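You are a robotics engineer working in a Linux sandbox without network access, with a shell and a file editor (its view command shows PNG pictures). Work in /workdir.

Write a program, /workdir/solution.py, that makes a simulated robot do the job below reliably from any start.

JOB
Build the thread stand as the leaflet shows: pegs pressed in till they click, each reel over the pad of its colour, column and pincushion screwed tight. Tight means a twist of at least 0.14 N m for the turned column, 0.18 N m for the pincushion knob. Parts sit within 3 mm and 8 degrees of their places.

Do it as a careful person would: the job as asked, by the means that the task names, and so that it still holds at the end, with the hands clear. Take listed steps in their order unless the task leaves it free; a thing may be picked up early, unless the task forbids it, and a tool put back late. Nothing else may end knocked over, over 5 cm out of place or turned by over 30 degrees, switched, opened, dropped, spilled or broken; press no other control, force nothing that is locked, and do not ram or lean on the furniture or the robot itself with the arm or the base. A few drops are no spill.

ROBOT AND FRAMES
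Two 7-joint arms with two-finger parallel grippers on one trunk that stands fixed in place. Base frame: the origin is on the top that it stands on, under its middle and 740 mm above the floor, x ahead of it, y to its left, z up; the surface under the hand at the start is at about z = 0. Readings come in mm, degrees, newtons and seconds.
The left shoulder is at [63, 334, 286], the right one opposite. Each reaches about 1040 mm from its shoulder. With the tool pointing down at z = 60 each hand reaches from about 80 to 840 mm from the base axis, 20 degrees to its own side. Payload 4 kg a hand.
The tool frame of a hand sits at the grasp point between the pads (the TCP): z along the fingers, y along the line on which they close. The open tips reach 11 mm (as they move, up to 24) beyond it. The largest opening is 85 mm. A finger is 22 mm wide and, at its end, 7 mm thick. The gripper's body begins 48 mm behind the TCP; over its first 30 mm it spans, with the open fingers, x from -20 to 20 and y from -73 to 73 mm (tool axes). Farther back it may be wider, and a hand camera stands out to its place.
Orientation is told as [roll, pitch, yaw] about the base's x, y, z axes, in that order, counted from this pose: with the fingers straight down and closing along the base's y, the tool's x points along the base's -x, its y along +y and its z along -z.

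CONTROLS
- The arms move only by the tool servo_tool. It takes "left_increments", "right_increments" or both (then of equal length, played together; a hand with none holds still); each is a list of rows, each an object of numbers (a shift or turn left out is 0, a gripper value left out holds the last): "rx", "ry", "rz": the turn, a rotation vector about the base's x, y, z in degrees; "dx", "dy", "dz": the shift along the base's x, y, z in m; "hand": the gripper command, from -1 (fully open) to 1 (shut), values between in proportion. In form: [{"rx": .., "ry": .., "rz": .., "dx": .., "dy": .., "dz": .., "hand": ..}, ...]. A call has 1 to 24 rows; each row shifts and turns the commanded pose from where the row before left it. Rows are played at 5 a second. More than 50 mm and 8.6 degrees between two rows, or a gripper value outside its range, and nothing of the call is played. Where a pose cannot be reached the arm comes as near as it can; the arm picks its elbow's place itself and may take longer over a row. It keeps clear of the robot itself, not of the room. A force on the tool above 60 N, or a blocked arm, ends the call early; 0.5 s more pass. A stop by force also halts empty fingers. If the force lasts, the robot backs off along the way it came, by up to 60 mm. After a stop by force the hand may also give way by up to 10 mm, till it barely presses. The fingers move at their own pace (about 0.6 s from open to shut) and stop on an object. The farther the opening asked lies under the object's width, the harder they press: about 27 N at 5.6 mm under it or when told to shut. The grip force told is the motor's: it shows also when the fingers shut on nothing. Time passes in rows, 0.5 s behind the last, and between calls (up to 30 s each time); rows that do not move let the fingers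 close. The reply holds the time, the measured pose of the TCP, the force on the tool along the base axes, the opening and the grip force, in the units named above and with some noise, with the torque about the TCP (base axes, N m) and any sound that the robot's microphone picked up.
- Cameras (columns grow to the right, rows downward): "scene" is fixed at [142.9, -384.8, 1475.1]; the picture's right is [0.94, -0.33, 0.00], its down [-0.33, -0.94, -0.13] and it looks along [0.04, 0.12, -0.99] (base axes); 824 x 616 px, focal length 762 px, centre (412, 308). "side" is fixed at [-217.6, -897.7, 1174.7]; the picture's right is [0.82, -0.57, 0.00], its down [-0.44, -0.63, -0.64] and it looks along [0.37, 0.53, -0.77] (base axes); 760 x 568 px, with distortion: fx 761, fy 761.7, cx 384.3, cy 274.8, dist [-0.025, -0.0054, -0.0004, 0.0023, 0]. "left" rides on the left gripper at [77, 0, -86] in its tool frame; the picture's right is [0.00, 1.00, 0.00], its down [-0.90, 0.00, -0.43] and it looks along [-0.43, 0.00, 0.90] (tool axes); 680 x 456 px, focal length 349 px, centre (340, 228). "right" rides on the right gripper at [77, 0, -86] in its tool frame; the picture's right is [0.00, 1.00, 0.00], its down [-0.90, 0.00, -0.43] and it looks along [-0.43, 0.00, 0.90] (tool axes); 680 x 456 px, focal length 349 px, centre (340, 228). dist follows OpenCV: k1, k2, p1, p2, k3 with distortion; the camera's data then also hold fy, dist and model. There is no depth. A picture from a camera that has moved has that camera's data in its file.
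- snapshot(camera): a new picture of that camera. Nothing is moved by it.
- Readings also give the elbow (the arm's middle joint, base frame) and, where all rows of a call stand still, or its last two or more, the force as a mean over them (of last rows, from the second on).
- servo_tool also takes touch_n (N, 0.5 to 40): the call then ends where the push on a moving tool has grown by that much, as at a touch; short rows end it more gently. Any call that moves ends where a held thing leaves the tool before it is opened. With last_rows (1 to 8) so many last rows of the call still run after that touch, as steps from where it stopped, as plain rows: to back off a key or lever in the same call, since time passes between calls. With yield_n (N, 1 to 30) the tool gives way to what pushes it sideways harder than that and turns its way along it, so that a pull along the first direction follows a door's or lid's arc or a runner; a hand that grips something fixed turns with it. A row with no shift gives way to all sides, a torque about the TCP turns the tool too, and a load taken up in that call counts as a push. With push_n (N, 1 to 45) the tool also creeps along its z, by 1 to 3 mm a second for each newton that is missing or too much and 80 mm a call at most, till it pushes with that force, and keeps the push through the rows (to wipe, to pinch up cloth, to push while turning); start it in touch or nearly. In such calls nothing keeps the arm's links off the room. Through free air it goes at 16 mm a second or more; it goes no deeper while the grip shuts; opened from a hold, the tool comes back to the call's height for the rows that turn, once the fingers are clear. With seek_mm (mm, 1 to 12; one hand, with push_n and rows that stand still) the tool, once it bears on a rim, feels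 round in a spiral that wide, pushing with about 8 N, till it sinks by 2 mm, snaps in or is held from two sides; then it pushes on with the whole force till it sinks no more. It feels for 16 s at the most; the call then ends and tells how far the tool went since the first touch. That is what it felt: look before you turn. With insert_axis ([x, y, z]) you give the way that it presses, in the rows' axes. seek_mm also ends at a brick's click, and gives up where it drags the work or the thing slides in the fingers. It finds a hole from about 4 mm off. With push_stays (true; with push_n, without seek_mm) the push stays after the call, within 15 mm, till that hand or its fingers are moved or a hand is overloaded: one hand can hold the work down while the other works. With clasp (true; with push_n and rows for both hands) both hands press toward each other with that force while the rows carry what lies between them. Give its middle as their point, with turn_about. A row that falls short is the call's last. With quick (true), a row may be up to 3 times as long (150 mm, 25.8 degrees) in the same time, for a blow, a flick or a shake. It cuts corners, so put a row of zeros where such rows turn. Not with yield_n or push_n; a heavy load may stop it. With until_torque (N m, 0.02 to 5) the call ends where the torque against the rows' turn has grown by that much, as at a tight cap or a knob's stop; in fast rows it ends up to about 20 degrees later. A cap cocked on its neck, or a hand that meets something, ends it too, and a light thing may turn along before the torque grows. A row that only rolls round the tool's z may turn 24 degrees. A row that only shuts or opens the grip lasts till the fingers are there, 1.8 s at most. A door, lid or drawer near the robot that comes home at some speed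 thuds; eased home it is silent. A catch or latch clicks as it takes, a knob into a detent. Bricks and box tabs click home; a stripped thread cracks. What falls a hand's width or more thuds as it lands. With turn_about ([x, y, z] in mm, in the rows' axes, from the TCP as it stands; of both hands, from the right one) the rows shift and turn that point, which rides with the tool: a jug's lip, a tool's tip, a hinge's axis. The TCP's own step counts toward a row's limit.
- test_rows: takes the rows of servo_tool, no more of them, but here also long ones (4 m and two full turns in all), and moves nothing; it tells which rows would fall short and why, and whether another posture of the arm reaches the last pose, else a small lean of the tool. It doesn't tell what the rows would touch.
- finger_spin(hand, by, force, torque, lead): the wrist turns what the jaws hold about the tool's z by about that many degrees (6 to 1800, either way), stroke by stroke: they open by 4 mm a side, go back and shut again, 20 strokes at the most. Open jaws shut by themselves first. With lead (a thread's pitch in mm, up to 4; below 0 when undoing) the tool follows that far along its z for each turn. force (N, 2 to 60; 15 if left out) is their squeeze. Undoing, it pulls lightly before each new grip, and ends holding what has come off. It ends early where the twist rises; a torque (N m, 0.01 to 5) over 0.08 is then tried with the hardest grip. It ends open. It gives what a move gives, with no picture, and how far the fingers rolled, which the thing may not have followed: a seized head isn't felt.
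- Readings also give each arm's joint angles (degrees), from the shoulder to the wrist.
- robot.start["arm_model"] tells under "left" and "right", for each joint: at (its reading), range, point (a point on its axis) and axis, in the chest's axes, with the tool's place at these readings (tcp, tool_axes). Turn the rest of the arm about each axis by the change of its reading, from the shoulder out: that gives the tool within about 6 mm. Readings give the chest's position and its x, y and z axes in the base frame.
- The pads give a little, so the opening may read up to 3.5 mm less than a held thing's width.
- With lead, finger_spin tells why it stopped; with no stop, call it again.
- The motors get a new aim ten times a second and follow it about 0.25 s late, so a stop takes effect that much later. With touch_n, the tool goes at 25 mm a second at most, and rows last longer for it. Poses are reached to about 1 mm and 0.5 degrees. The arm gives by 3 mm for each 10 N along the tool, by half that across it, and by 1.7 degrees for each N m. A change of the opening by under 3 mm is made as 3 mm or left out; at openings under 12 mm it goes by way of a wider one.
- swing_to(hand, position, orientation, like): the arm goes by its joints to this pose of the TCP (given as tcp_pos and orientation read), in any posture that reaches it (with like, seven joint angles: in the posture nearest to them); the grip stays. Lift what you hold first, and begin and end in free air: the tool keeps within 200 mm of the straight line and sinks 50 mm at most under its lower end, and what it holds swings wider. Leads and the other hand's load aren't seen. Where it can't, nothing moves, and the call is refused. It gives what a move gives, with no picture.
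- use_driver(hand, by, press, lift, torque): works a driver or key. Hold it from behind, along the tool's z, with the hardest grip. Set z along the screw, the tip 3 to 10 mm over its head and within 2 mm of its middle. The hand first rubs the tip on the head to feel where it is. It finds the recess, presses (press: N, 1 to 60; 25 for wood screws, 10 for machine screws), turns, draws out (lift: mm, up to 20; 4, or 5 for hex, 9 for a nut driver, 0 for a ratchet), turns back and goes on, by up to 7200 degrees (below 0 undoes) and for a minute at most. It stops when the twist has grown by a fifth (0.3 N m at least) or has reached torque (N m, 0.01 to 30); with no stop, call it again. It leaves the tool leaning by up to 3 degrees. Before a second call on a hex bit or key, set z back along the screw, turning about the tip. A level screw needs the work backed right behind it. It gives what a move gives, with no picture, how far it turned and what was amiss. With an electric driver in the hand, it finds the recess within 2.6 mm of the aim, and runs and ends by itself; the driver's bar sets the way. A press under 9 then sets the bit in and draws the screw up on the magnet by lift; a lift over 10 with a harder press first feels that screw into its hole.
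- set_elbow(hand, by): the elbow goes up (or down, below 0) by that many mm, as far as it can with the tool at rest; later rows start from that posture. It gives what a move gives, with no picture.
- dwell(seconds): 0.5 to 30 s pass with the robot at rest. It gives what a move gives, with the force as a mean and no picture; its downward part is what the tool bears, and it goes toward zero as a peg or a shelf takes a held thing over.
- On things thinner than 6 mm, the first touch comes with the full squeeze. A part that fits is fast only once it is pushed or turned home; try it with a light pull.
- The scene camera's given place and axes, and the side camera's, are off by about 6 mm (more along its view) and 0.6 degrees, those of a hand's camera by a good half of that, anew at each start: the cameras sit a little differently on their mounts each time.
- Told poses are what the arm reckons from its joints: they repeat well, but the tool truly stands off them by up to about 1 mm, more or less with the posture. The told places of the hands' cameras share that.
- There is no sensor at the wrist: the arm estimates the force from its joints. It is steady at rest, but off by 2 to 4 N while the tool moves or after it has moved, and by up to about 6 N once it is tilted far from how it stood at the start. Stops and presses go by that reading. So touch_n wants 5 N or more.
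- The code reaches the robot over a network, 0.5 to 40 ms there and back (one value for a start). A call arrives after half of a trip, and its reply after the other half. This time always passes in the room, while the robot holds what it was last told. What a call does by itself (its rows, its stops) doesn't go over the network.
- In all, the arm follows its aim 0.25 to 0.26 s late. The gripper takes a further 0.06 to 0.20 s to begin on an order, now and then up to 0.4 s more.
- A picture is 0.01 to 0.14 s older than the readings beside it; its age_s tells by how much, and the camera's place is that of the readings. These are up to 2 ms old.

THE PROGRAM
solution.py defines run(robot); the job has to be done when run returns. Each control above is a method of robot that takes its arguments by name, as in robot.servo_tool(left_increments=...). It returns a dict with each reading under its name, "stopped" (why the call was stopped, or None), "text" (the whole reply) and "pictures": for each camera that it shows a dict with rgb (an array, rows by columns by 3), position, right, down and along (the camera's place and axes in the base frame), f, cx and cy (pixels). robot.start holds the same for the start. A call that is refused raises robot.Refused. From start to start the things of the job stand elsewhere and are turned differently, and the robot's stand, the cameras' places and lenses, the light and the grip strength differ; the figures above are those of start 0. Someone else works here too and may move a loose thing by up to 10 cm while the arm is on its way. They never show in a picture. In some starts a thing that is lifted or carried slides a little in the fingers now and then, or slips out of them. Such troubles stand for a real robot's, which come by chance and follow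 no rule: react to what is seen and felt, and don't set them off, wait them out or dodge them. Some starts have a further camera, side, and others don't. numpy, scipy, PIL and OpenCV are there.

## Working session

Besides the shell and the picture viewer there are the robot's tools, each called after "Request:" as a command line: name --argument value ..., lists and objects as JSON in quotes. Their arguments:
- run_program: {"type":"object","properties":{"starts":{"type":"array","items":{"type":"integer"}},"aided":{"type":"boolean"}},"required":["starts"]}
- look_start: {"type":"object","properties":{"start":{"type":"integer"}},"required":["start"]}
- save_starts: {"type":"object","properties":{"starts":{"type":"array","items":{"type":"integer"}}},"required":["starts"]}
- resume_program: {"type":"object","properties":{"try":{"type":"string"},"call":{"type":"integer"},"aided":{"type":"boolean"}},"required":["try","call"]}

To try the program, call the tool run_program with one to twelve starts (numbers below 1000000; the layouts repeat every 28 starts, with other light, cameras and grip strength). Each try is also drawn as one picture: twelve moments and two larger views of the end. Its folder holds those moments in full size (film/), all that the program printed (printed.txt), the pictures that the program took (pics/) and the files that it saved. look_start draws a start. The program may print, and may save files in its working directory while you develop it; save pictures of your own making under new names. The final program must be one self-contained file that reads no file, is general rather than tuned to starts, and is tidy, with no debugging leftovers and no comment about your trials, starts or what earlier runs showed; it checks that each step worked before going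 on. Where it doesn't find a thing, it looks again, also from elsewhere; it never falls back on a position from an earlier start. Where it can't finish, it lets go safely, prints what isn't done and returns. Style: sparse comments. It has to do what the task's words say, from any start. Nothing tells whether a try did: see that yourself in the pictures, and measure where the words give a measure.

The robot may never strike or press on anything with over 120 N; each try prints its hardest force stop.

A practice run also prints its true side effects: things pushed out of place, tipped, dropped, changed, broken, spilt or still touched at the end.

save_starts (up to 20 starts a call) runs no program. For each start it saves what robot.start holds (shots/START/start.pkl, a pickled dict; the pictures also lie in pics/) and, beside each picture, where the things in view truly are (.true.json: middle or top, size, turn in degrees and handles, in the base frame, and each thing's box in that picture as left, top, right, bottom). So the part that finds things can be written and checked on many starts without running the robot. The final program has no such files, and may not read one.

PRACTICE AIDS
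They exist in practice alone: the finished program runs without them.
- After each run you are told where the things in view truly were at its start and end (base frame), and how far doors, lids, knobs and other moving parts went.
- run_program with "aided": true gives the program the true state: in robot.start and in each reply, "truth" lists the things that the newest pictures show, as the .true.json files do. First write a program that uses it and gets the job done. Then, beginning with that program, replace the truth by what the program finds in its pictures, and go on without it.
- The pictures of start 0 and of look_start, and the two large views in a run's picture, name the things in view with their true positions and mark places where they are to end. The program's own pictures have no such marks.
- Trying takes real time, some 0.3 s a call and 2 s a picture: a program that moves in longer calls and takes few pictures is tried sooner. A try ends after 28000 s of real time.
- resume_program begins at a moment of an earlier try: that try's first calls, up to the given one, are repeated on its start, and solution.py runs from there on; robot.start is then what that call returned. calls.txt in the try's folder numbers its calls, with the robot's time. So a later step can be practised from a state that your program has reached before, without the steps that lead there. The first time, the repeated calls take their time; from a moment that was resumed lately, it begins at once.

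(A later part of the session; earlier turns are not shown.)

```bash
cd /workdir/dev; cat p2c_scene.py p4_plan.py
```

```text
# ---------------------------------------------------------------- the scene

class Step:
    """A part and its pad (None: the middle); the heights at which it enters, comes to rest and is home."""

    def __init__(self, name, shape, pad, entry, rest, home=None, twist=None):
        self.name, self.shape, self.pad = name, shape, pad
        self.entry, self.rest, self.home, self.twist = entry, rest, home or rest, twist

    def __str__(self):
        return f'peg in the {self.pad} pad' if self.shape is PEG else self.name

    def on(self, foot, height):
        return Thing(self.name, self.shape, foot.place(self.pad) + UP * height)


# The leaflet's order; within a stage it is free.
STAGES = ([Step('peg', PEG, c, PAD_TOP, FOOT_TOP) for c in COLOURS],
          [Step(c + ' reel', REELS[c], c, 90.0, PAD_TOP) for c in COLOURS],
          [Step('column', COLUMN, None, STUD_TOP, 27.0, FOOT_TOP, twist=0.25)],
          [Step('dish', DISH, None, 131.0, 107.0)],
          [Step('knob', KNOB, None, 131.0, 130.0, 123.0, twist=0.35)])
STEPS = [step for stage in STAGES for step in stage]


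class Scene:
    """Where things are believed to be. A loose part is a list: the part, then its socket if it has one."""

    def __init__(self):
        self.ground = self.foot = None
        self.loose, self.sockets, self.mounted = [], [], {}

    def stand(self, foot=None, without=None):
        foot = foot or self.foot
        return foot.pieces() + [step.on(foot, height) for step, height in self.mounted.items() if step is not without]

    def things(self, without=None):
        everything = self.stand() + self.sockets + [thing for part in self.loose for thing in part]
        return [thing for thing in everything if thing is not without]

    def near(self, thing, reach=170):
        return [other for other in self.things(thing) if gap(other.middle, thing.middle) < reach]

    def find_foot(self, views):
        """Checks the foot where it was, or else looks for it everywhere."""
        def confirmed(foot):
            chosen = best_views(views, foot.base + UP * PAD_TOP, [])
            for slack in (7.0, 3.0):
                foot, support, _ = self.fitted_foot(foot, chosen, slack=slack)
            if support > (0.55 if all(view.eye.trim.any() for view in chosen) else 0.3) and likeness(self.stand(foot), chosen, self.ground)[0] > 0.7:
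                self.foot = foot
            return self.foot is foot

        if self.foot and confirmed(self.foot):
            return True
        postures = [self.stand(Foot([0, 0, 0], turn)) for turn in np.arange(0, 360, 10.0)]
        for place in seeds(DISC, views, self.ground, [], 15)[:2]:
            for _ in range(3 if self.mounted else 1):
                chosen = best_views(views, place + UP * PAD_TOP, [])
                things = best_posture(postures, place, chosen, self.ground, []) if chosen else postures[0]
                place = things[0].base
            if chosen and confirmed(Foot(place, heading(things[1].base - place))):
                return True
        return False

    def fitted_foot(self, foot, views, others=(), slack=4.0, trimmed=False, without=None):
        """The foot fitted to the views, the support for it, and the change to the camera's trim."""
        def moved(x):
            return Foot(foot.base + [x[0], x[1], 0], foot.turn + x[2])

        spread = [slack] * 3 + [3, 3, 7, 0.35, 0.35, 0.35] * trimmed
        x, _, support = fit(lambda x: self.stand(moved(x), without), spread, views, others, slack, trimmed)
        return moved(x), support, x[3:]

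    def fit_foot(self, view, others, without=None):
        """Corrects the foot's place from a close view; False if it is not there."""
        foot, support, _ = self.fitted_foot(self.foot, [view], others, without=without)
        if support < 0.75:
            for shift in flat(np.arange(4) * 90.0) * 6:
                other = self.fitted_foot(Foot(self.foot.base + shift, self.foot.turn), [view], others, without=without)
                foot, support = other[:2] if other[1] > support + 0.04 else (foot, support)
        if support > 0.55:
            self.foot = foot
        return support > 0.55

    def open_steps(self):
        """The steps of the first unfinished stage whose parts are not on the stand."""
        return next(filter(None, ([step for step in stage if step not in self.mounted] for stage in STAGES)), [])

    def seats(self, sockets, wanted):
        """For each socket and each open place of the stand, the parts that may stand in it."""
        yield from ([[Thing('peg', PEG, socket.base), socket]] for socket in sockets if 'peg' in wanted)
        shapes = {step.name: step.shape for step in self.open_steps()}
        for step in self.open_steps():
            yield [[Thing(name, shape, step.on(self.foot, step.rest + (shape is PEG)).base)] for name, shape in shapes.items()]

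    def find_parts(self, views, wanted):
        """Looks for the loose parts of the wanted names, the plainly placed ones first; returns their sightings."""
        sockets = self.sockets + [socket for part in self.loose for socket in part[1:]]
        found, known, wanted, ground = [], self.stand(), list(wanted), self.ground

        def keep(new):
            for sighting in list(new):
                if sighting.part.name in wanted:
                    wanted.remove(sighting.part.name)
                    found.append(sighting)
                    known.extend(sighting.things)
                    explain(sighting.things, views, ground)

        for view in views:
            view.odds = None
        for options in self.seats(sockets, wanted):
            chosen, near = surroundings(options[0][0].top, views, known)
            there = [Sighting(things, chosen, ground, near, seated=True) for things in options if chosen]
            keep(sighting for sighting in sorted(there, key=lambda sighting: -sighting.like)[:1] if sighting.clear)
        explain(self.stand() + sockets, views, ground)
        for thorough in (False, True):
            for name, shape in (('dish', DISH), ('knob', KNOB), ('column', COLUMN)):
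                keep(sightings(name, shape, views, ground, known, 3 if thorough else 6, thorough) if name in wanted else [])
            keep(sort_reels([c for c in COLOURS if c + ' reel' in wanted], views, ground, known, thorough))
            for _ in range(wanted.count('peg') if thorough else int('peg' in wanted)):
                pegs = sightings('peg', PEG, views, ground, known, 4 if thorough else 10, thorough)
                keep(pegs[:1] if thorough else pegs)
        self.loose = [sighting.things for sighting in found]
        self.sockets = [socket for socket in sockets if all(gap(socket.base, t.base) > 15 for t in known if t.shape is SOCKET)]
        return found

    def adopt(self):
        """Counts a loose part that stands in its own place as put there; a peg is fitted anew, for its click."""
        for step, part in itertools.product(self.open_steps(), list(self.loose)):
            thing = part[0]
            if (thing.name == step.name and step.shape is not PEG and thing.tilt < 8
                    and gap(thing.base, self.foot.place(step.pad)) < 4 and thing.base[2] < max(step.entry - 3, step.rest + 3)):
                self.mounted[step] = max(thing.base[2], step.home)
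                self.loose.remove(part)

    def on_foot(self, thing):
        return gap(thing.cloud(), self.foot.base).min() < FOOT_RADIUS - 5


# ---------------------------------------------------------------- planning

SPINS = np.arange(0.0, 360.0, 15.0)
LYING_SPINS = (0.0, 15.0, 165.0, 180.0, 195.0, 345.0)
LEAFLET_SLOPE = 0.5


class Room:
    """What one arm has to keep clear of: the ground, the things but one and the rest of the robot."""

    def __init__(self, arm, ground, robot, things, without=None):
        self.arm, self.ground, self.robot = arm, ground, np.concatenate(robot)
        # Lowered a little, so that fingertips may come close over what a part lies on.
        self.things = np.concatenate([thing.cloud() for thing in things if thing is not without]) - UP * 1.7
        self.walls = np.array([ground.far, -ground.right - 10, ground.left - 10])
        taken = np.concatenate([thing.cloud() for thing in things])
        self.limits = np.maximum(self.walls, (taken[:, [0, 1, 1]] * [1, -1, 1]).max(0) + 5)

    def clearance(self, pose, opening, closing_to=None, held=None):
        """The least room that the hand, and what it holds, has left after the margins."""
        p, R = pose
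        boxes = hand_boxes(opening, closing_to)
        corners = p + box_corners([boxes[0] * [1, 0, 1] - boxes[1] * [0, 1, 0], boxes[1]]) @ R.T
        rest = corners[1:].reshape(-1, 3)
        tips = p + np.mgrid[-11:12:11, -1:2:2, 0:1].reshape(3, -1).T @ np.diag([1, boxes[1][0, 1], 0]) @ R.T + boxes[1][0, 2] * R[:, 2]
        room = [10 * (tips[:, 2] - self.ground.height(tips) - 0.8).min() + 2, (rest[:, 2] - self.ground.height(rest, 30)).min() - 2,
                self.inside(corners, self.limits)]
        for cloud, margin in ((self.things, np.array([2.5, 3, 4, 5, 6, 8, 7, 8])), (self.robot, 10)):
            local = (cloud - p) @ R
            local = local[(abs(local[:, :2]) < 140).all(1) & (local[:, 2] < 60)]
            if len(local):
                room.append((box_distance(local, boxes) - margin).min())
        if held is not None:
            load = held.carried(pose)
            local = (np.concatenate([self.things, self.robot]) - load.middle) @ frame(load.axis)
            out = np.maximum([np.hypot(*local[:, :2].T) - load.shape.radius, abs(local[:, 2]) - load.shape.height / 2], 0)
            room += [np.hypot(*out).min() - 8, load.cloud()[:, 2].min() - BOARD_TOP - 6]
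        return min(room)

    @staticmethod
    def inside(points, limits):
        """The least distance to the leaflet's slope and the right and left walls."""
        x, y, z = points.reshape(-1, 3).T
        return (limits - np.array([x - LEAFLET_SLOPE * np.minimum(z, 300), -y, y]).max(1)).min()

    def fits(self, poses):
        """Whether the joints allow the poses, one after the other, with the links inside the room."""
        p, R = (np.array(column) for column in zip(*poses))
        q, elbow, wrist = self.arm.posture(p, R)
        return (np.isfinite(self.arm.strain(p, R)).all() and (abs(np.diff(q, axis=0)) < 60).all()
                and self.inside(np.stack([elbow, wrist]), self.walls) > 45)

    def route(self, a, b, opening, held=None):
        """A free way from a to b: across at the lowest height that will do, else by a detour; None if there is none."""
        ends = [(pose[0], min(self.clearance(pose, opening, held=held) - 0.5, 0)) for pose in (a, b)]

        def free(poses):
            margins = (min(8, *(least + np.linalg.norm(pose[0] - p) / 5 for p, least in ends)) for pose in poses)
            return self.fits(poses) and all(self.clearance(pose, opening, held=held) > margin for pose, margin in zip(poses, margins))

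        def through(stops):
            legs = [self.arm.arc(p, q) for p, q in zip(stops, stops[1:])]
            return [pose for leg in legs for pose in leg + leg[-1:]][:-1]

        if ends[1][1] < -2:
            return None
        first = max(min(a[0][2], 220), b[0][2])
        for height in np.arange(first, first + 90, 22):
            stops = [(np.append(pose[0][:2], height), pose[1]) for pose in (a, b)]
            legs = [Arm.line(a, stops[0]), self.arm.arc(*stops), Arm.line(stops[1], b)]
            if height < 311 and all(free(leg) for leg in legs):
                return [pose for leg in legs for pose in leg + leg[-1:]][:-1]
        stops = self.detour(a, b, lambda p, q: free(self.arm.arc(p, q)))
        return stops and through(stops)

    def detour(self, a, b, joined):
        """Stops between a and b, found by growing branches from both ends toward easy postures."""
        chance, trees = np.random.default_rng(0), ([[a]], [[b]])
        for k in range(240):
            tree, facing = trees[k % 2], trees[1 - k % 2]
            branch = tree[chance.integers(len(tree))]
            v = self.arm.polar(branch[-1])
            v += (np.array([430, v[1], 215, 0, 0, v[5]]) - v) * chance.random(6) * 0.8 + chance.normal(size=6) * [35, 9, 20, 6, 6, 20]
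            stop = self.arm.from_polar(v)
            if v[2] < 310 and joined(branch[-1], stop):
                tree.append(branch + [stop])
                for other in (facing[0], facing[chance.integers(len(facing))]):
                    if joined(stop, other[-1]):
                        return (tree[-1] + other[::-1])[::1 - 2 * (k % 2)]
        return None

    def shaft(self, pose, way, length, opening, closing_to=None):
        """The clearance along a straight approach that ends at the pose; below zero if it is not free."""
        poses = [(pose[0] + way * s, pose[1]) for s in np.linspace(0, length, int(length / 22) + 2)]
        room = self.clearance(pose, opening, closing_to)
        if room < 0 or not self.fits(poses):
            return -1.0
        return min([room] + [self.clearance(q, opening) for q in poses[1:]])

    def placings(self, held, target):
        """Free poses that put the held part where the target is, with their costs and spins, the easiest first."""
        found = []
        for spin in SPINS if target.tilt < 50 or abs(held.axis[1]) > 0.7 else LYING_SPINS:
            pose = set_down(held, target, spin)
            cost = float(self.arm.strain(*pose)) + abs(self.arm.posture(*pose)[0][6]) / 300
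            if np.isfinite(cost) and pose[1][2, 2] < -0.4:
                room = self.shaft(pose, UP, rise(held), Grasp.opening(held.shape), held.shape.width)
                if room >= 0:
                    found.append((cost + np.exp(-room / 4), spin, pose))
        return sorted(found, key=lambda entry: entry[0])

    def side_grasps(self, thing, leans, seats, skews=(None,)):
        down = thing.tilt > 50 and thing.shape.lies
        flips = (False, True) if thing.shape.reversible and down else (False,)
        leans = sorted({side * lean for side in (1, -1) for lean in leans})
        choices = itertools.product(flips, seats, LYING_SPINS if down else SPINS, leans, skews)
        return self.free_grasps([Grasp(self.arm, thing, *choice) for choice in choices], thing)

    def end_grasps(self, thing):
        choices = itertools.product((False, True), (0, -7, 7), np.arange(-60, 61, 15), (0, -12, 12) if thing.shape is not PEG else (0,))
        return self.free_grasps([EndGrasp(self.arm, thing, *choice) for choice in choices if thing.shape.reversible], thing)

    def free_grasps(self, grasps, thing, most=24):
        """The grasps that have room, with their costs and poses, roughly the easiest first."""
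        found, arm = [], self.arm
        for grasp in grasps:
            pose, holds = grasp.reach(thing, self.ground)
            if holds and pose[1][2, 2] < -0.4:
                cost = float(arm.strain(*pose)) + abs(arm.posture(*pose)[0][6]) / 300 + angle(-pose[1][:, 2], UP) / 100
                if np.isfinite(cost):
                    found.append((cost + grasp.cost + 3 * abs(pose[1][2, 1]) * (thing.tilt > 50), grasp, pose))
        free, counts = [], collections.Counter()
        for cost, grasp, pose in sorted(found, key=lambda entry: entry[0]):
            if len(free) < most and counts[grasp.lean, grasp.seat] < 4:
                room = self.shaft(pose, Grasp.way(pose), rise(thing), grasp.gape, grasp.shape.width)
                if room >= 0:
                    counts[grasp.lean, grasp.seat] += 1
                    free.append((cost + np.exp(-room / 4), grasp, pose))
        return free

    def transfers(self, grasps, thing, targets, most=8):
        """The grasps that serve a target, each with its best target and their joint cost."""
        found, options = [], {}
        for cost, grasp, pose in grasps:
            key = type(grasp), grasp.lean, grasp.seat
            if key not in options:
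                held = grasp.hold(thing, pose)
                options[key] = [(option, target) for target in targets for option in self.placings(held, target)[:4]]
            if options[key]:
                costs = [option[0] + np.linalg.norm(rotvec(option[2][1] @ pose[1].T)) / 300 for option, _ in options[key]]
                found.append((cost + min(costs), grasp, options[key][int(np.argmin(costs))][1]))
                if len(found) >= most:
                    break
        return found


class Grasp:
    """A way to take a part: where along its axis, the turn about that axis, and the tool's lean from it.

    With a skew the jaws open no wider than needed, stand askew to a lying part and turn it as they shut.
    """

    def __init__(self, arm, thing, flip, seat, spin, lean, skew):
        self.arm, self.shape = arm, thing.shape
        self.flip, self.seat, self.spin, self.lean, self.skew = flip, seat, spin, lean, skew or 0
        self.axes = frame(self.orient(thing).axis) @ about(UP, spin)
        self.gape = self.opening(thing.shape) if skew is None else thing.shape.width + 8 + 0.55 * abs(skew)
        self.cost = abs(self.skew) / 20 + (abs(abs(lean) - 45) / 50 if thing.tilt > 50 else abs(lean) / 25)

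    def orient(self, thing):
        return thing.flipped() if self.flip else thing

    def fingertips(self, p, R):
        """The corners of both fingertips, from shut to open."""
        tip, spread = tip_reach(self.shape.width), np.linspace(self.shape.width / 2, self.gape / 2 + 8, 3)
        return p + np.array([[[[x, side * y, tip] for x in (-11, 11)] for side in (-1, 1)] for y in spread]) @ R.T

    def reach(self, thing, ground):
        """The hand's pose, kept off what the part rests on, and whether the pads then reach far enough to hold."""
        thing, shape = self.orient(thing), self.shape
        R = about(UP, self.skew) @ align(self.axes[:, 2], thing.axis) @ self.axes @ about(SIDEWAYS, -self.lean) @ DOWNWARD
        seat = thing.base + thing.axis * self.seat
        p = seat - R[:, 2] * (tip_reach(shape.width) - 12)
        tips = self.fingertips(p, R)
        if thing.tilt > 50 and shape.lies:
            lift = max((np.maximum(ground.height(tips), seat[2] - shape.width / 2) + 1.0 - tips[..., 2]).max(), 0)
            return (p + UP * lift, R), seat[2] - tips[0, :, :, 2].min(1).max() - lift > min(shape.width / 4, 3)
        back = max((ground.height(tips) + 1.0 - tips[..., 2]).max() / max(-R[2, 2], 0.3), 0)
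        if shape is DISH:
            back = max(back, (4.5 - (tips - thing.base) @ thing.axis).max())
        return (p - R[:, 2] * back, R), back < 8

    def pose(self, thing, ground):
        return self.reach(thing, ground)[0]

    def hold(self, thing, pose):
        """The part in the tool's axes, once the jaws have centred it."""
        part = self.orient(thing).relative(pose)
        axis = unit(part.axis * [1, 0, 1])
        return part.at((part.base + part.axis * self.seat) * [1, 0, 1] - axis * self.seat, axis)

    @staticmethod
    def opening(shape):
        return shape.width + (18 if shape is KNOB else 13)

    @staticmethod
    def way(pose):
        """The direction from which the open fingers come: from above, along their faces."""
        y = pose[1][:, 1]
        return unit(UP - y * y[2])


class EndGrasp(Grasp):
    """Takes a lying part by its ends; the seat lies to one side of its axis, and the tool leans round that axis."""

    def __init__(self, arm, thing, flip, seat, lean, skew):
        super().__init__(arm, thing, flip, seat, 0.0, lean, skew)
        self.shape = thing.shape.endwise()
        self.gape, self.cost = self.shape.width + 10 + 0.5 * abs(skew), (abs(seat) + abs(skew)) / 20

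    def reach(self, thing, ground):
        y, tip = about(UP, self.skew) @ self.orient(thing).axis, tip_reach(self.shape.width)
        down = unit(y * y[2] - UP)
        z = about(y, self.lean) @ down
        R = np.column_stack([np.cross(y, z), y, z])
        p = thing.middle - z * (tip - 12) + np.cross(y, down) * self.seat
        tips = self.fingertips(p, R)
        floor = np.maximum(ground.height(tips, 1.0), thing.middle[2] - thing.shape.radius - 34 * abs(y[2]))
        p = p + UP * max((floor + 1.0 - tips[..., 2]).max(), 0)
        x, _, z = (thing.middle - p) @ R
        return (p, R), min(tip - z, 11 - abs(x)) > 1.8

    def hold(self, thing, pose):
        middle = (thing.middle - pose[0]) @ pose[1] * [1, 0, 1]
        return Thing(thing.name, self.shape, middle - SIDEWAYS * self.shape.height / 2, SIDEWAYS)


def rise(thing):
    """How far above its grasp the hand looks at a part, and lifts it to."""
    return 75.0 if thing.shape in (PEG, COLUMN) else 65.0


def set_down(held, target, spin):
    """The pose that puts the held part where the target is, with the hand turned by spin about the part."""
    R = frame(target.axis) @ about(UP, spin) @ DOWNWARD @ align(held.axis, -UP)
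    return target.base - R @ held.base, R
```

```bash
cd /workdir/dev; sed -n 1,300p p5_job.py
```

```text
# ---------------------------------------------------------------- the job

INNER_STATIONS = ((360, 280, 0), (305, 280, 0), (360, 90, -15), (230, 90, -15))
OUTER_STATIONS = ((340, 500, 15), (200, 560, 10))
SURVEY_CHANGES = ((0, 0, 310, 0), (-25, -45, 265, 25), (-10, -20, 270, -25))
SKEWS = (0, -18, 18, -34, 34)
TOUCH = 7.0
SETBACKS = 10


class Job:
    def __init__(self, robot):
        self.link, self.scene = Link(robot), Scene()
        self.arms = [Arm(self.link, name) for name in ('left', 'right')]
        self.eyes = {arm: Eye() for arm in self.arms}
        self.done, self.failed_grasps = [], set()
        self.surveys, self.lost, self.last_seen = 0, True, []

    # ------------------------------------------------------------ moving and looking

    def other(self, arm):
        return self.arms[arm is self.arms[0]]

    def parking(self, arm):
        wall = self.scene.ground.left if arm.side > 0 else -self.scene.ground.right
        turn = arm.side * np.degrees(np.arcsin(np.clip((wall - abs(arm.shoulder[1]) - 110) / 385, -0.15, 0.8)))
        return upright(arm.shoulder * [1, 1, 0] + 280 * flat(turn) + UP * 270, turn)

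    def room(self, arm, without=None):
        other = self.other(arm)
        return Room(arm, self.scene.ground, trunk(self.arms) + other.body(self.parking(other)), self.scene.things(), without)

    def park(self, arm):
        if not arm.parked:
            opening = None if arm.held else 14.0
            arm.travel(self.route(arm, self.parking(arm), opening) or arm.arc(arm.aim, self.parking(arm)), opening)
            arm.straighten()
            arm.parked = True

    def route(self, arm, pose, opening=None):
        width = arm.held.shape.width if arm.held else max(arm.opening, opening or 0)
        return self.room(arm).route(arm.aim, pose, width, arm.held)

    def go(self, arm, pose, opening=None, onward=()):
        """Travels to the pose, if there is a free way there and the arm can follow it and the onward poses."""
        self.park(self.other(arm))
        arm.straighten()
        poses = self.route(arm, pose, opening)
        if poses is None or not arm.can_follow(poses + list(onward)):
            return False
        arm.travel(poses, opening)
        return True

    def look(self, arm):
        picture = self.link.call('snapshot', camera=arm.name)['pictures'][arm.name]
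        bodies = trunk(self.arms) + self.other(arm).body() + [thing.cloud() for thing in self.load(arm)]
        return View(picture, self.eyes[arm], arm.pose, float(arm.read('width')), bodies)

    @staticmethod
    def load(arm):
        return [arm.held.carried(arm.pose)] if arm.held else []

    def unfold(self):
        """Brings both hands before their shoulders, the outer one first."""
        for arm in sorted(self.arms, key=lambda arm: -arm.side * arm.pose[0][1]):
            rest = upright([360, 280 * arm.side, 310], 0)
            p, R = arm.aim
            arm.follow(arm.line(arm.aim, (np.array([min(p[0], 370), p[1], 310]), R)))
            turn = heading(rest[0] - arm.shoulder) - heading(arm.aim[0] - arm.shoulder)
            arm.follow(arm.arc(arm.aim, (rest[0], about(UP, turn) @ R)))
            arm.swing(rest)

    def sweep(self, arm, stations):
        dx, dy, height, roll = SURVEY_CHANGES[self.surveys % len(SURVEY_CHANGES)]
        views = []
        for x, y, turn in stations:
            pose = upright([x + dx, arm.side * (y + dy), height], arm.side * turn + roll)
            if np.isfinite(arm.strain(*pose)):
                arm.straighten()
                if self.scene.foot and arm.aim[0][2] < 250:
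                    arm.travel(self.route(arm, pose) or arm.arc(arm.aim, pose))
                arm.travel(arm.arc(arm.aim, pose), None if arm.held else JAW_SPAN)
                views.append(self.look(arm))
                note_tints(views[-1])
        return views

    def look_round(self, arm, point):
        """Close views of a place, with the hand turned three ways."""
        views, outward = [], heading(point - arm.shoulder)
        for roll, height in ((0, 230), (-75, 170), (75, 155)):
            for out, lift in itertools.product((10, 45, 80, -50), (0, 70)):
                pose = upright(point * [1, 1, 0] + out * flat(outward) + UP * (height + lift), outward + roll)
                if np.isfinite(arm.strain(*pose)) and self.go(arm, pose, None if arm.held else JAW_SPAN):
                    views.append(self.look(arm))
                    break
        return views

    def survey(self):
        """Looks over the whole table and finds the foot and every part that is still loose."""
        scene, views = self.scene, []
        for arm in sorted(self.arms, key=lambda arm: arm.parked):
            views += self.sweep(arm, INNER_STATIONS[::-1])
        scene.ground = Ground(views, scene.ground)
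        for arm, wall in zip(self.arms, (scene.ground.left, -scene.ground.right)):
            try:
                views += self.sweep(arm, [(x, min(y, wall - 140), turn) for x, y, turn in OUTER_STATIONS if wall > 560])
            except Stopped:
                scene.ground.felt[arm.side > 0] = arm.pose[0][1] + 60 * arm.side
                raise
        scene.ground = Ground(views, scene.ground)
        self.surveys += 1
        if not scene.find_foot(views):
            raise Trouble('the foot is not to be seen')
        for arm in self.arms:
            if not self.eyes[arm].trim.any():
                self.calibrate(arm)
        self.find_parts(views)
        self.lost = False

    def find_parts(self, views):
        """Finds the loose parts, and looks closer where those needed next are doubtful or may be hidden."""
        scene, visited = self.scene, []
        wanted = [step.name for step in STEPS if step not in scene.mounted]
        for arm in self.arms:
            if arm.held:
                wanted.remove(arm.held.name)
        needed = [name for name in wanted if name in [step.name for step in scene.open_steps()]]
        for _ in range(3):
            found = [sighting for sighting in scene.find_parts(views, wanted) if sighting.part.name in needed]
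            places = [sighting.part.middle for sighting in found if not sighting.clear and sighting.support < 0.78]
            if len(found) < len(needed):
                places += [scene.foot.base, *self.last_seen]
            count = len(views)
            for place in places:
                if all(gap(place, earlier) > 70 for earlier in visited):
                    visited.append(place)
                    arms = sorted(self.arms, key=lambda arm: abs(gap(place, arm.shoulder) - 430))
                    views += self.look_round(arms[0], place) or self.look_round(arms[1], place)
            if len(views) == count:
                break
        scene.adopt()

    def calibrate(self, arm):
        """Learns how the hand's camera sits, from close views of the foot."""
        views, eye = self.look_round(arm, self.scene.foot.base), self.eyes[arm]
        for slack in (7.0, 2.0):
            foot, support, trim = self.scene.fitted_foot(self.scene.foot, views, slack=slack, trimmed=True)
            if len(views) < 2 or support < 0.5:
                eye.trim = np.zeros(6)
                raise Trouble(f'the {arm.name} camera could not be checked on the foot')
            self.scene.foot, eye.trim = foot, eye.trim + trim

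    # ------------------------------------------------------------ picking up

    def free_spots(self, thing, most=10):
        """Free places on the table, spread out, the nearest to the thing first."""
        spots = self.scene.ground.spots()
        for other in self.scene.things(thing):
            spots = spots[gap(spots, other.middle) > other.shape.radius + 70]
        chosen = []
        for spot in spots[np.argsort(gap(spots, thing.middle))]:
            if all(gap(spot, other) > 70 for other in chosen) and min(gap(spot, arm.shoulder) for arm in self.arms) > 280:
                chosen.append(spot)
        return chosen[:most]

    def resting_places(self, thing, spots, drop=3.0):
        """The thing upright on each spot, and lying just over it in each direction."""
        stood = [thing.at(spot, UP) for spot in spots if thing.shape is not PEG]
        laid = [lying(thing.name, thing.shape, turn) for turn in np.arange(0, 360, 45.0) if thing.shape.lies]
        return stood, [part.at(part.base + spot + UP * drop) for spot in spots for part in laid]

    def plans(self, step, thing):
        """Grasps with their targets: None for the stand, else a place from which the part can be taken better."""
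        rooms = [self.room(arm, thing) for arm in self.arms]
        shape = thing.shape

        def leans(thing):
            return (30, 45, 60) if thing.tilt > 50 and shape.lies else shape.leans

        def grasps(thing):
            return [room.side_grasps(thing, leans(thing), shape.seats[:1]) for room in rooms]

        def transfers(grasps, thing, targets):
            found = [(cost + 0.5 * grasp.arm.parked, grasp, target)
                     for room, free in zip(rooms, grasps) for cost, grasp, target in room.transfers(free, thing, targets)]
            return [entry[1:] for entry in sorted(found, key=lambda entry: entry[0])]

        def direct(grasps, thing):
            found = [] if shape is KNOB and thing.tilt > 50 else transfers(grasps, thing, [step.on(self.scene.foot, step.rest)])
            return [(grasp, None) for grasp, _ in found]

        usual = grasps(thing)
        yield from direct(usual, thing)
        stood, laid = self.resting_places(thing, self.free_spots(thing))
        stood = [place for place in stood if direct(grasps(place), place)]
        yield from transfers(usual, thing, stood)
        if thing.tilt > 50:
            tight = [room.side_grasps(thing, (30, 45, 60, 75, 90, 120), shape.seats, SKEWS) + room.end_grasps(thing) for room in rooms]
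        else:
            tight = [room.side_grasps(thing, shape.leans, shape.seats, (0,)) for room in rooms]
        yield from transfers(tight, thing, stood) + direct(tight, thing)
        for place in laid if any(tight) else []:
            then = grasps(place)
            if direct(then, place) or transfers(then, place, stood):
                yield from transfers(tight, thing, [place])

    def fetch(self, step):
        """Picks up the step's part in a way that lets it be fitted."""
        for _ in range(4):
            arm, target = self.pick_up(step)
            if target is None:
                return arm
            if not self.put_down(arm, target):
                self.put_aside(arm)
        raise Trouble(f'the {step.name} does not come to lie so that it can be fitted')

    def pick_up(self, step):
        scene = self.scene
        parts = [part for part in scene.loose if part[0].name == step.name]
        for part in sorted(parts, key=lambda part: (not scene.on_foot(part[0]), part[0].tilt > 50, gap(part[0].base, scene.foot.base))):
            for grasp, target in self.plans(step, part[0]):
                key = step, grasp.arm.name, grasp.flip, grasp.seat, grasp.spin, grasp.lean, grasp.skew, tuple(part[0].middle // 30)
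                pose = grasp.pose(part[0], scene.ground)
                hover = pose[0] + Grasp.way(pose) * rise(part[0]), pose[1]
                if key not in self.failed_grasps and self.go(grasp.arm, hover, grasp.gape, [pose]):
                    self.last_seen = [part[0].middle]
                    self.close_in(grasp, part)
                    self.failed_grasps.add(key)
                    self.take(grasp, part)
                    self.failed_grasps.remove(key)
                    return grasp.arm, target
        self.lost = True
        raise Trouble(f'the {step.name} is ' + ('out of reach' if parts else 'not to be seen'))

    def close_in(self, grasp, part):
        """Looks at the part from just above its grasp, until the hand stands right."""
        arm, scene = grasp.arm, self.scene
        for _ in range(3):
            view, near = self.look(arm), [thing for thing in scene.near(part[0]) if thing not in part and thing.shape is not SOCKET]
            things, support = best_refit(part, view, near)
            if support < (0.6 if part[0].shape is PEG else 0.5) or likeness(things[:1], [view], scene.ground, near + things[1:])[0] < 0:
                self.lost = True
                raise Trouble(f'the {part[0].name} is not where it was')
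            part[:] = [scene.ground.bearing(things[0])] + things[1:]
            pose = grasp.pose(part[0], scene.ground)
            hover = pose[0] + Grasp.way(pose) * rise(part[0]), pose[1]
            near_enough = np.linalg.norm(hover[0] - arm.aim[0]) < 4 and np.linalg.norm(rotvec(hover[1] @ arm.aim[1].T)) < 3
            arm.travel(arm.line(arm.aim, hover))
            if near_enough:
                return

    def take(self, grasp, part):
        arm, thing, scene = grasp.arm, part[0], self.scene
        pose, hover = grasp.pose(thing, scene.ground), arm.aim
        self.lost = True
        if arm.follow(arm.line(arm.aim, pose), touch_n=TOUCH) and np.linalg.norm(arm.pose[0] - pose[0]) > 3:
            raise Trouble(f'the fingers met something on the way to the {thing.name}')
        arm.settle(pose, np.zeros(3), 0.5)
        if grasp.shape is PEG and thing.tilt > 50 and arm.follow(arm.line(arm.aim, arm.shifted(-UP * 3), step=0.5), touch_n=5.0):
            arm.follow([arm.shifted(UP * 0.8)])
        if not arm.grips(grasp.shape, arm.jaws(0.0)):
            raise Trouble(f'the fingers did not get hold of the {thing.name}')
        arm.held = grasp.hold(thing, arm.pose)
        scene.loose.remove(part)
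        scene.sockets += part[1:]
        arm.travel(arm.line(arm.aim, arm.shifted(hover[0] - pose[0]), step=25.0))
        self.lost = False
        self.check_hold(arm)

    def check_hold(self, arm):
        if not arm.grips(arm.held.shape, arm.read('width')):
            name, arm.held, self.lost = arm.held.name, None, True
            raise Trouble(f'the {name} slipped out of the fingers')

    # ------------------------------------------------------------ putting down

    def carry(self, arm, target, clearance):
        """Brings the held part over the target; returns the hand's spin about it."""
        for _, spin, pose in self.room(arm).placings(arm.held, target):
            if self.go(arm, (pose[0] + UP * clearance, pose[1]), onward=[pose]):
                self.check_hold(arm)
                return spin
        return None

    def let_go(self, arm):
        shape, arm.held = arm.held.shape, None
        arm.jaws(Grasp.opening(shape))
        arm.aim = arm.pose

    def withdraw(self, arm, height=70.0):
        arm.travel(arm.line(arm.aim, arm.shifted(Grasp.way(arm.aim) * height), step=25.0))

    def put_down(self, arm, target):
        """Sets the held part on a free place of the table, if there is a way there."""
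        spin = self.carry(arm, target, 45.0)
        if spin is None:
            return False
        if arm.held.shape is arm.held.shape.plain:
```

```bash
cd /workdir/dev; sed -n 300,600p p5_job.py; cat dbg.py inject.py show.sh ed.py
```

```text
        if arm.held.shape is arm.held.shape.plain:
            held, support = fit_held(arm.held, self.look(arm))
            arm.held = held if support > 0.5 else arm.held
        pose = set_down(arm.held, target, spin)
        arm.travel(arm.line(arm.aim, (pose[0] + UP * 15, pose[1])))
        arm.follow(arm.line(arm.aim, (pose[0] - UP * 6, pose[1]), step=3.0), touch_n=5.0)
        self.check_hold(arm)
        self.let_go(arm)
        self.scene.loose.append([target.at(target.base - UP * target.cloud()[:, 2].min())])
        self.withdraw(arm)
        return True

    def put_aside(self, arm):
        """Gets rid of the held part: on a free place if there is a way to one, else on what lies below it."""
        thing = self.load(arm)[0]
        thing.shape = thing.shape.plain
        for drop in (3.0, 9.0, 18.0):
            if any(self.put_down(arm, place) for place in sum(self.resting_places(thing, self.free_spots(thing), drop), [])):
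                return
        arm.follow(arm.line(arm.aim, arm.shifted(-UP * thing.cloud()[:, 2].min()), step=5.0), touch_n=5.0)
        self.let_go(arm)
        self.lost = True
        self.withdraw(arm)

    # ------------------------------------------------------------ fitting

    def aim_at(self, arm, step, touched):
        """Finds the foot and the held part in one picture."""
        view = self.look(arm)
        arm.held, support = fit_held(arm.held, view, touched)
        if support < 0.5:
            self.put_aside(arm)
            raise Trouble(f'the {step.name} lay askew in the fingers')
        if not self.scene.fit_foot(view, self.load(arm)):
            self.lost = True
            raise Trouble('the foot is not where it was')

    def mount(self, arm, step):
        """Lowers the held part into its place."""
        scene = self.scene
        spin = self.carry(arm, step.on(scene.foot, step.rest), step.entry - step.rest + 25)
        if spin is None:
            self.put_aside(arm)
            raise Trouble(f'there is no way to bring the {step.name} to the stand')

        def pose_at(height):
            return set_down(arm.held, step.on(scene.foot, height), spin)

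        def height():
            return arm.held.carried(arm.pose).base[2] - scene.foot.base[2]

        def lower(to, touch):
            return arm.follow(arm.line(arm.aim, arm.shifted(UP * (to - height())), step=4.0), touch_n=touch)

        for attempt in range(4):
            self.aim_at(arm, step, attempt > 0)
            arm.travel(arm.line(arm.aim, pose_at(step.entry + 20)))
            if not lower(step.entry + 3.5, TOUCH):
                arm.settle(pose_at(step.entry + 3.5), arm.held.base)
                lower(step.rest - 3, TOUCH)
            self.check_hold(arm)
            if height() > step.entry - 3.5 and attempt >= 2 and step.shape is not KNOB:
                arm.follow([arm.aim] * 4, push_n=10.0, seek_mm=5.0, insert_axis=[0, 0, -1])
            if height() < max(step.entry - 3.5, step.rest + 2.5):
                break
            arm.held = arm.held.at(arm.held.base + arm.pose[1].T @ UP * (step.entry - 0.7 - height()))
            arm.travel(arm.line(arm.aim, arm.shifted(UP * 25)))
        else:
            self.put_aside(arm)
            raise Trouble(f'the {step} does not go in')
        for _ in range(2):
            if height() > step.rest + 1.5:
                lower(step.rest - 3, 2 * TOUCH)
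        scene.mounted[step] = step.rest

    def press(self, arm, step, force):
        """Presses the part down with the shut fingers."""
        thing = step.on(self.scene.foot, self.scene.mounted[step])
        aside, outward = 0.0 if step.shape is PEG else 12.0, heading(thing.base - arm.shoulder)
        for turn in sorted(SPINS, key=lambda turn: abs(wrap(turn - outward))):
            pose = upright(thing.top + UP * (tip_reach(0.0) + 3) + aside * flat(turn), turn)
            if self.go(arm, (pose[0] + UP * 25, pose[1]), 0.0, [pose]):
                arm.travel(arm.line(arm.aim, pose))
                arm.settle(pose, np.zeros(3), 0.5)
                arm.follow(arm.line(arm.aim, arm.shifted(-UP * 14), step=2.0), touch_n=TOUCH)
                # Under load the hand creeps away from its shoulder, which would jam a peg.
                arm.follow(arm.line(arm.aim, arm.shifted(-flat(outward) * force / 6), step=force / 72), push_n=force)
                arm.follow([arm.shifted(UP * 25)] * 2)
                arm.aim = arm.pose
                arm.travel(arm.line(arm.aim, (pose[0] + UP * 35, pose[1])), Grasp.opening(step.shape))
                return True
        return False

    def click(self, arm, step):
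        """Pushes the peg home, first as it is held, then from above."""
        if arm.held:
            if not self.link.clicked:
                arm.follow(arm.line(arm.aim, arm.shifted(-UP * 8), step=2.0))
            self.let_go(arm)
            self.withdraw(arm)
        for force in (30.0, 44.0, 44.0):
            if not self.link.clicked:
                self.check_seat(arm, step)
                arm = next((arm for arm in (arm, self.other(arm)) if self.press(arm, step, force)), arm)
        if not self.link.clicked:
            del self.scene.mounted[step]
            self.lost = True
            raise Trouble(f'the {step} has not clicked')

    def regrip(self, arm, step):
        """Puts open fingers round the part, on its axis; returns the arm that could."""
        for arm in (arm, self.other(arm)):
            thing = step.on(self.scene.foot, self.scene.mounted[step])
            for turn in heading(thing.base - arm.shoulder) + np.array([0, 36, -36]):
                seat = UP * (step.shape.seats[0] + tip_reach(step.shape.width) - 12)
                pose = upright(thing.base + seat, turn)
                if self.go(arm, (pose[0] + UP * 70, pose[1]), step.shape.width + 14, [pose]):
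                    self.check_seat(arm, step)
                    pose = upright(step.on(self.scene.foot, self.scene.mounted[step]).base + seat, turn)
                    arm.travel(arm.line(arm.aim, (pose[0] + UP * 60, pose[1])))
                    if arm.follow(arm.line(arm.aim, pose), touch_n=TOUCH):
                        raise Trouble(f'the fingers met something on the way to the {step}')
                    arm.settle(pose, np.zeros(3))
                    return arm
        raise Trouble(f'the {step} cannot be reached from above')

    def screw(self, arm, step):
        """Turns the part until its twist is reached and it is seen to be down."""
        held = arm.held
        if held and (angle(held.axis, -UP) > 2 or abs(held.base[0]) > 1.2):
            self.let_go(arm)
            self.withdraw(arm)
        if not arm.held:
            arm = self.regrip(arm, step)
        arm.held, tight = None, False
        for _ in range(5):
            reply = arm.spin(by=720, lead=PITCH, torque=step.twist)
            tight = 'torque asked for' in reply['text']
            if tight or arm.opening < 5:
                break
        self.withdraw(arm)
        arm.unwind()
        self.scene.mounted[step] = step.home
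        self.check_seat(arm, step)
        if not tight or self.scene.mounted[step] != step.home:
            raise Trouble(f'the {step} is not screwed tight')

    def check_seat(self, arm, step):
        """Sees that the part sits in its place, and how high."""
        scene, view = self.scene, self.look(arm)
        if not scene.fit_foot(view, [step.on(scene.foot, scene.mounted[step])], without=step):
            self.lost = True
            raise Trouble('the foot is not where it was')
        thing, support = fit_height(step.on(scene.foot, step.home), view, scene.stand(without=step), step.entry - step.home)
        if support < 0.45:
            del scene.mounted[step]
            self.lost = True
            raise Trouble(f'the {step} is not in its place')
        height = thing.base[2] - scene.foot.base[2]
        scene.mounted[step] = step.home if height < step.home + 2.8 else height

    def install(self, step):
        scene = self.scene
        arm = next((arm for arm in self.arms if arm.held), None)
        if step not in scene.mounted:
            arm = arm or self.fetch(step)
            self.link.clicked = False
            self.mount(arm, step)
        elif arm is None:
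            arm = self.view_stand(step)
        if step.shape is PEG:
            self.click(arm, step)
        elif step.twist:
            self.screw(arm, step)
        else:
            if arm.held:
                self.let_go(arm)
                self.withdraw(arm)
            self.check_seat(arm, step)
            if scene.mounted[step] != step.home:
                self.press(arm, step, 12.0)
                raise Trouble(f'the {step} is not down')

    def view_stand(self, step):
        """Brings a hand over the step's place."""
        top = step.on(self.scene.foot, step.home).top
        for arm in sorted(self.arms, key=lambda arm: arm.parked):
            if self.go(arm, upright(top + UP * 80, heading(top - arm.shoulder)), Grasp.opening(step.shape)):
                return arm
        raise Trouble('the stand cannot be reached')

    # ------------------------------------------------------------ the whole

    def recover(self):
        """Brings the hands up into free air, as far as they reach."""
        for arm in self.arms:
            arm.aim = arm.pose
            if arm.held and not arm.grips(arm.held.shape, arm.read('width')):
                arm.held, self.lost = None, True
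                self.last_seen.append(arm.aim[0])
            if arm.aim[0][2] < 220:
                if not arm.held and arm.read('grasp_force') > 5:
                    arm.jaws(min(float(arm.read('width')) + 12, JAW_SPAN))
                lifts = [arm.shifted(Grasp.way(arm.aim) * s) for s in np.linspace(0, min(220 - arm.aim[0][2], 110), 12)]
                top = next((pose for pose in lifts[::-1] if np.isfinite(arm.strain(*pose))), lifts[5])
                arm.follow(arm.line(arm.aim, top, step=25.0) + [top])
                arm.aim = arm.pose
            arm.unwind()

    def next_step(self, queue):
        """A step that is under way, else one whose part has come to lie on the foot, else the first."""
        held = [arm.held.name for arm in self.arms if arm.held]
        in_the_way = [part[0].name for part in self.scene.loose if self.scene.on_foot(part[0])]
        return max(queue, key=lambda step: (step in self.scene.mounted, step.name in held, step.name in in_the_way))

    def build(self):
        self.unfold()
        for stage in STAGES:
            queue, setbacks = list(stage), 0
            while queue:
                step = queue[0]
                try:
                    if self.lost:
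                        self.survey()
                    step = self.next_step(queue)
                    self.install(step)
                    self.done.append(step)
                    self.surveys = setbacks = 0
                    queue.remove(step)
                except (Trouble, self.link.robot.Refused) as trouble:
                    print(f'Setback: {trouble}.')
                    self.recover()
                    setbacks += 1
                    if setbacks > SETBACKS:
                        raise GiveUp(f'the {step} could not be fitted')
                    queue.append(queue.pop(queue.index(step)))

    def finish(self):
        """Puts down what is still held and takes the hands away."""
        for arm in self.arms:
            try:
                if arm.held:
                    self.put_aside(arm)
                if self.scene.foot:
                    self.park(arm)
            except (Trouble, GiveUp, self.link.robot.Refused) as trouble:
                print(f'While clearing the hands: {trouble}.')


def run(robot):
    job = Job(robot)
    try:
        job.build()
    except GiveUp as reason:
        print(f'Giving up: {reason}.')
    job.finish()
    left = [str(step) for step in STEPS if step not in job.done]
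    print('Not done: ' + ', '.join(left) + '.' if left else 'The thread stand is built.')


# ---- development log
import os, pickle, traceback, time as _time
np.set_printoptions(precision=1, suppress=True, linewidth=200)
_log = open('log.txt', 'w', buffering=1)
_S = dict(link=None, truth=[], n=0)
def LOG(*a): print('[%.0f]' % _S['link'].now['time_s'], *a, file=_log)
_call = Link.call
def _c(self, name, **k):
    _S['link'] = self
    r = _call(self, name, **k)
    if name != 'test_rows': _S['n'] += 1
    if name == 'snapshot':
        _S['truth'] = r.get('truth') or []; _S['pic'] = _S.get('pic', 0) + 1
        LOG('   pic', _S['pic'], k['camera'])
    heard = [l for l in r['text'].splitlines() if l.startswith('heard')]
    h = k.get('hand') or next((x.split('_')[0] for x in k if x.endswith('increments')), None)
    if name == 'test_rows':
        if 'fall short' in r['text'] or not _S.get('tr'): LOG('   test_rows', r['text'][:300].replace('\n', ' | ')); _S['tr'] = 1
    elif h and (r['stopped'] or heard or name != 'servo_tool' or len(k) > 1):
        LOG('   #%d' % _S['n'], name, h[0], {a: b for a, b in k.items() if 'incr' not in a and a not in ('hand', 'like', 'position', 'orientation')}, np.array(r[h + '_tcp_pos']), 'F', np.array(r[h + '_ft_force']), 'Tz %.2f' % r[h + '_torque'][2], 'w', r[h + '_width'], (r['stopped'] or '')[:75], heard or '',
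            [l for l in r['text'].splitlines() if l.startswith(('fingers', 'strokes', 'stopped:'))] if name == 'finger_spin' else '')
    return r
Link.call = _c
def _tr(thing):
    key = {'peg': 'peg', 'column': 'column', 'dish': 'dish', 'knob': 'knob', 'foot': 'foot'}.get(thing.name, thing.name.split()[0] + ' cotton')
    c = [t for t in _S['truth'] if key in t['name']]
    mid = thing.middle
    if not c: return '%s %s t%.1f' % (thing.name, mid, thing.tilt)
    t = min(c, key=lambda t: np.linalg.norm(np.array(t['centre']) - mid))
    return '%s %s t%.1f err %s tt%d' % (thing.name, mid, thing.tilt, mid - t['centre'], t['tilt'])
def _wrap(owner, name, after=None, before=None):
    f = owner[name] if isinstance(owner, dict) else getattr(owner, name)
    def g(*a, **k):
        if before: before(*a, **k)
        r = f(*a, **k)
        if after: after(r, *a, **k)
        return r
    if isinstance(owner, dict): owner[name] = g
    else: setattr(owner, name, g)
_G = run.__globals__
_fit = fit
def _f(*a, **k):
    r = _fit(*a, **k); _S.setdefault('sup', []).append(round(float(r[2]), 2)); return r
_G['fit'] = _f
def _sup():
    s = _S.get('sup', []); _S['sup'] = []; return s[-12:]
_wrap(_G, 'best_refit', lambda r, *a: LOG('  refit', _tr(r[0][0]), 'S%.2f' % r[1], 'moved', r[0][0].middle - a[0][0].middle, len(_sup())))
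_wrap(_G, 'fit_held', lambda r, held, view, *a: LOG('  held', _tr(r[0].carried(view.pose)), 'base', r[0].base, 'was', held.base, 'tilt %.1f' % heading(np.array([-r[0].axis[2], r[0].axis[0]])), 'S%.2f' % r[1], len(_sup())))
_wrap(_G, 'fit_height', lambda r, *a: LOG('  height %.1f' % r[0].base[2], _tr(r[0]), _sup()))
_wrap(Scene, 'fit_foot', lambda r, s, *a, **k: LOG('  foot', _tr(s.foot.pieces()[0]), 'turn %.1f' % s.foot.turn, _sup()), lambda *a, **k: _sup())
_wrap(Scene, 'find_foot', lambda r, s, *a, **k: LOG('  foot found', r, r and _tr(s.foot.pieces()[0]), _sup()), lambda *a, **k: _sup())
_wrap(Job, 'calibrate', lambda r, j, arm: LOG('  trim', arm.name, j.eyes[arm].trim, _sup()))
_wrap(Scene, 'find_parts', lambda r, s, *a: LOG('  parts', len(s.loose), *['%s%s/%.0f%s' % (p.part.name[:3], p.part.middle.round().astype(int).tolist(), p.part.tilt, '' if p.clear else '?%.2f' % p.support) for p in r[::-1]], 'ground', s.ground.right, s.ground.left, s.ground.far, len(_sup())))
_wrap(Job, 'install', before=lambda j, step: LOG('STEP', step, 'call', _S['n']))
_wrap(Job, 'survey', before=lambda j: LOG('SURVEY', 'call', _S['n']))
_wrap(Job, 'close_in', before=lambda j, g, p: LOG(' grasp', g.arm.name, 'spin', g.spin, 'lean', g.lean, g.flip, g.seat, 'q', g.arm.read('joint angles').round()))
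_wrap(Job, 'carry', lambda r, j, arm, t, c: LOG(' carried', t.base, 'spin', r, 'w', arm.read('width'), 'q', arm.read('joint angles').round()))
_wrap(Job, 'press', before=lambda j, arm, s, f: LOG(' press', arm.name, f))
_wrap(Job, 'regrip', before=lambda j, arm, s: LOG(' regrip'))
_wrap(Job, 'put_down', before=lambda j, arm, t: LOG(' put_down', t.base, t.axis))
_wrap(Room, 'route', lambda r, room, a, b, *x, **k: r is None and LOG('   no route', room.arm.name, a[0], b[0]))
_wrap(Job, 'recover', before=lambda j: LOG('TROUBLE', traceback.format_exc().splitlines()[-1], [l.split(', ')[-1] for l in traceback.format_exc().splitlines() if 'File' in l]))
_run = run
def run(robot):
    t0 = _time.time()
    try: _run(robot)
    except Exception: print(traceback.format_exc()[-900:])
    print('sim %.0f s, real %.0f s' % (_S['link'].now['time_s'], _time.time() - t0))

# ---- fault injection
_rng = np.random.default_rng(); _count = collections.Counter()
_travel = Arm.travel
def _tv(self, poses, opening=None):
    import sys
    names = [f.name for f in traceback.extract_stack()]
    if self.held and ('carry' in names or 'take' in names) and _count[self.held.name] < 2 and sum(_count.values()) < 4:
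        p = {'peg': .12, 'column': .35, 'dish': .35, 'knob': .35}.get(self.held.name, .14) * (0.3 if 'take' in names else 1)
        if _rng.random() < p:
            _count[self.held.name] += 1
            fine = [pose for a, b in zip([self.aim] + poses, poses) for pose in self.line(a, b, 49.0, 8.4)]
            k = int(_rng.integers(len(fine) // 2 if 'take' in names else 1, len(fine) + 1)); k = min(k, len(fine) - 1)
            if k > 20: self.follow(fine[:k - 18]); fine = fine[k - 18:]; k = 18
            part = fine[:k + 3]; part += part[-1:] * (k + 4 - len(part))
            rows = self.rows(part); rows[k]['hand'] = 1 - 2 * (self.held.shape.width + 7) / 85
            self.link.call('servo_tool', **{self.name + '_increments': rows}); self.aim = self.pose; self.parked = False
            LOG('INJECT drop', self.held.name, self.pose[0]); self.jaws(0.0)
            if not self.grips(self.held.shape, self.read('width')): raise Stopped('injected')
            return _travel(self, [self.aim] + fine[k + 3:] + poses[-1:], opening)
    return _travel(self, poses, opening)
Arm.travel = _tv
show () 
{ 
    grep -v "   pic" $1/log.txt | awk -F'[][]' -v a=$2 -v b=$3 '$2>=a && $2<=b' | sed "s/<run_path>.//; s/stopped in row/row/; s/'in build', 'in g', //; s/'in g', //g; s/  */ /g" | cut -c1-${4:-210}
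}
def sub(f, pairs):
    s=open(f).read()
    for a,b in pairs:
        assert s.count(a)==1,(f,a,s.count(a))
        s=s.replace(a,b)
    open(f,'w').write(s)
def between(f,a,b,new):
    s=open(f).read(); i=s.index(a); j=s.index(b,i) if b else len(s); open(f,'w').write(s[:i]+new+s[j:])
```

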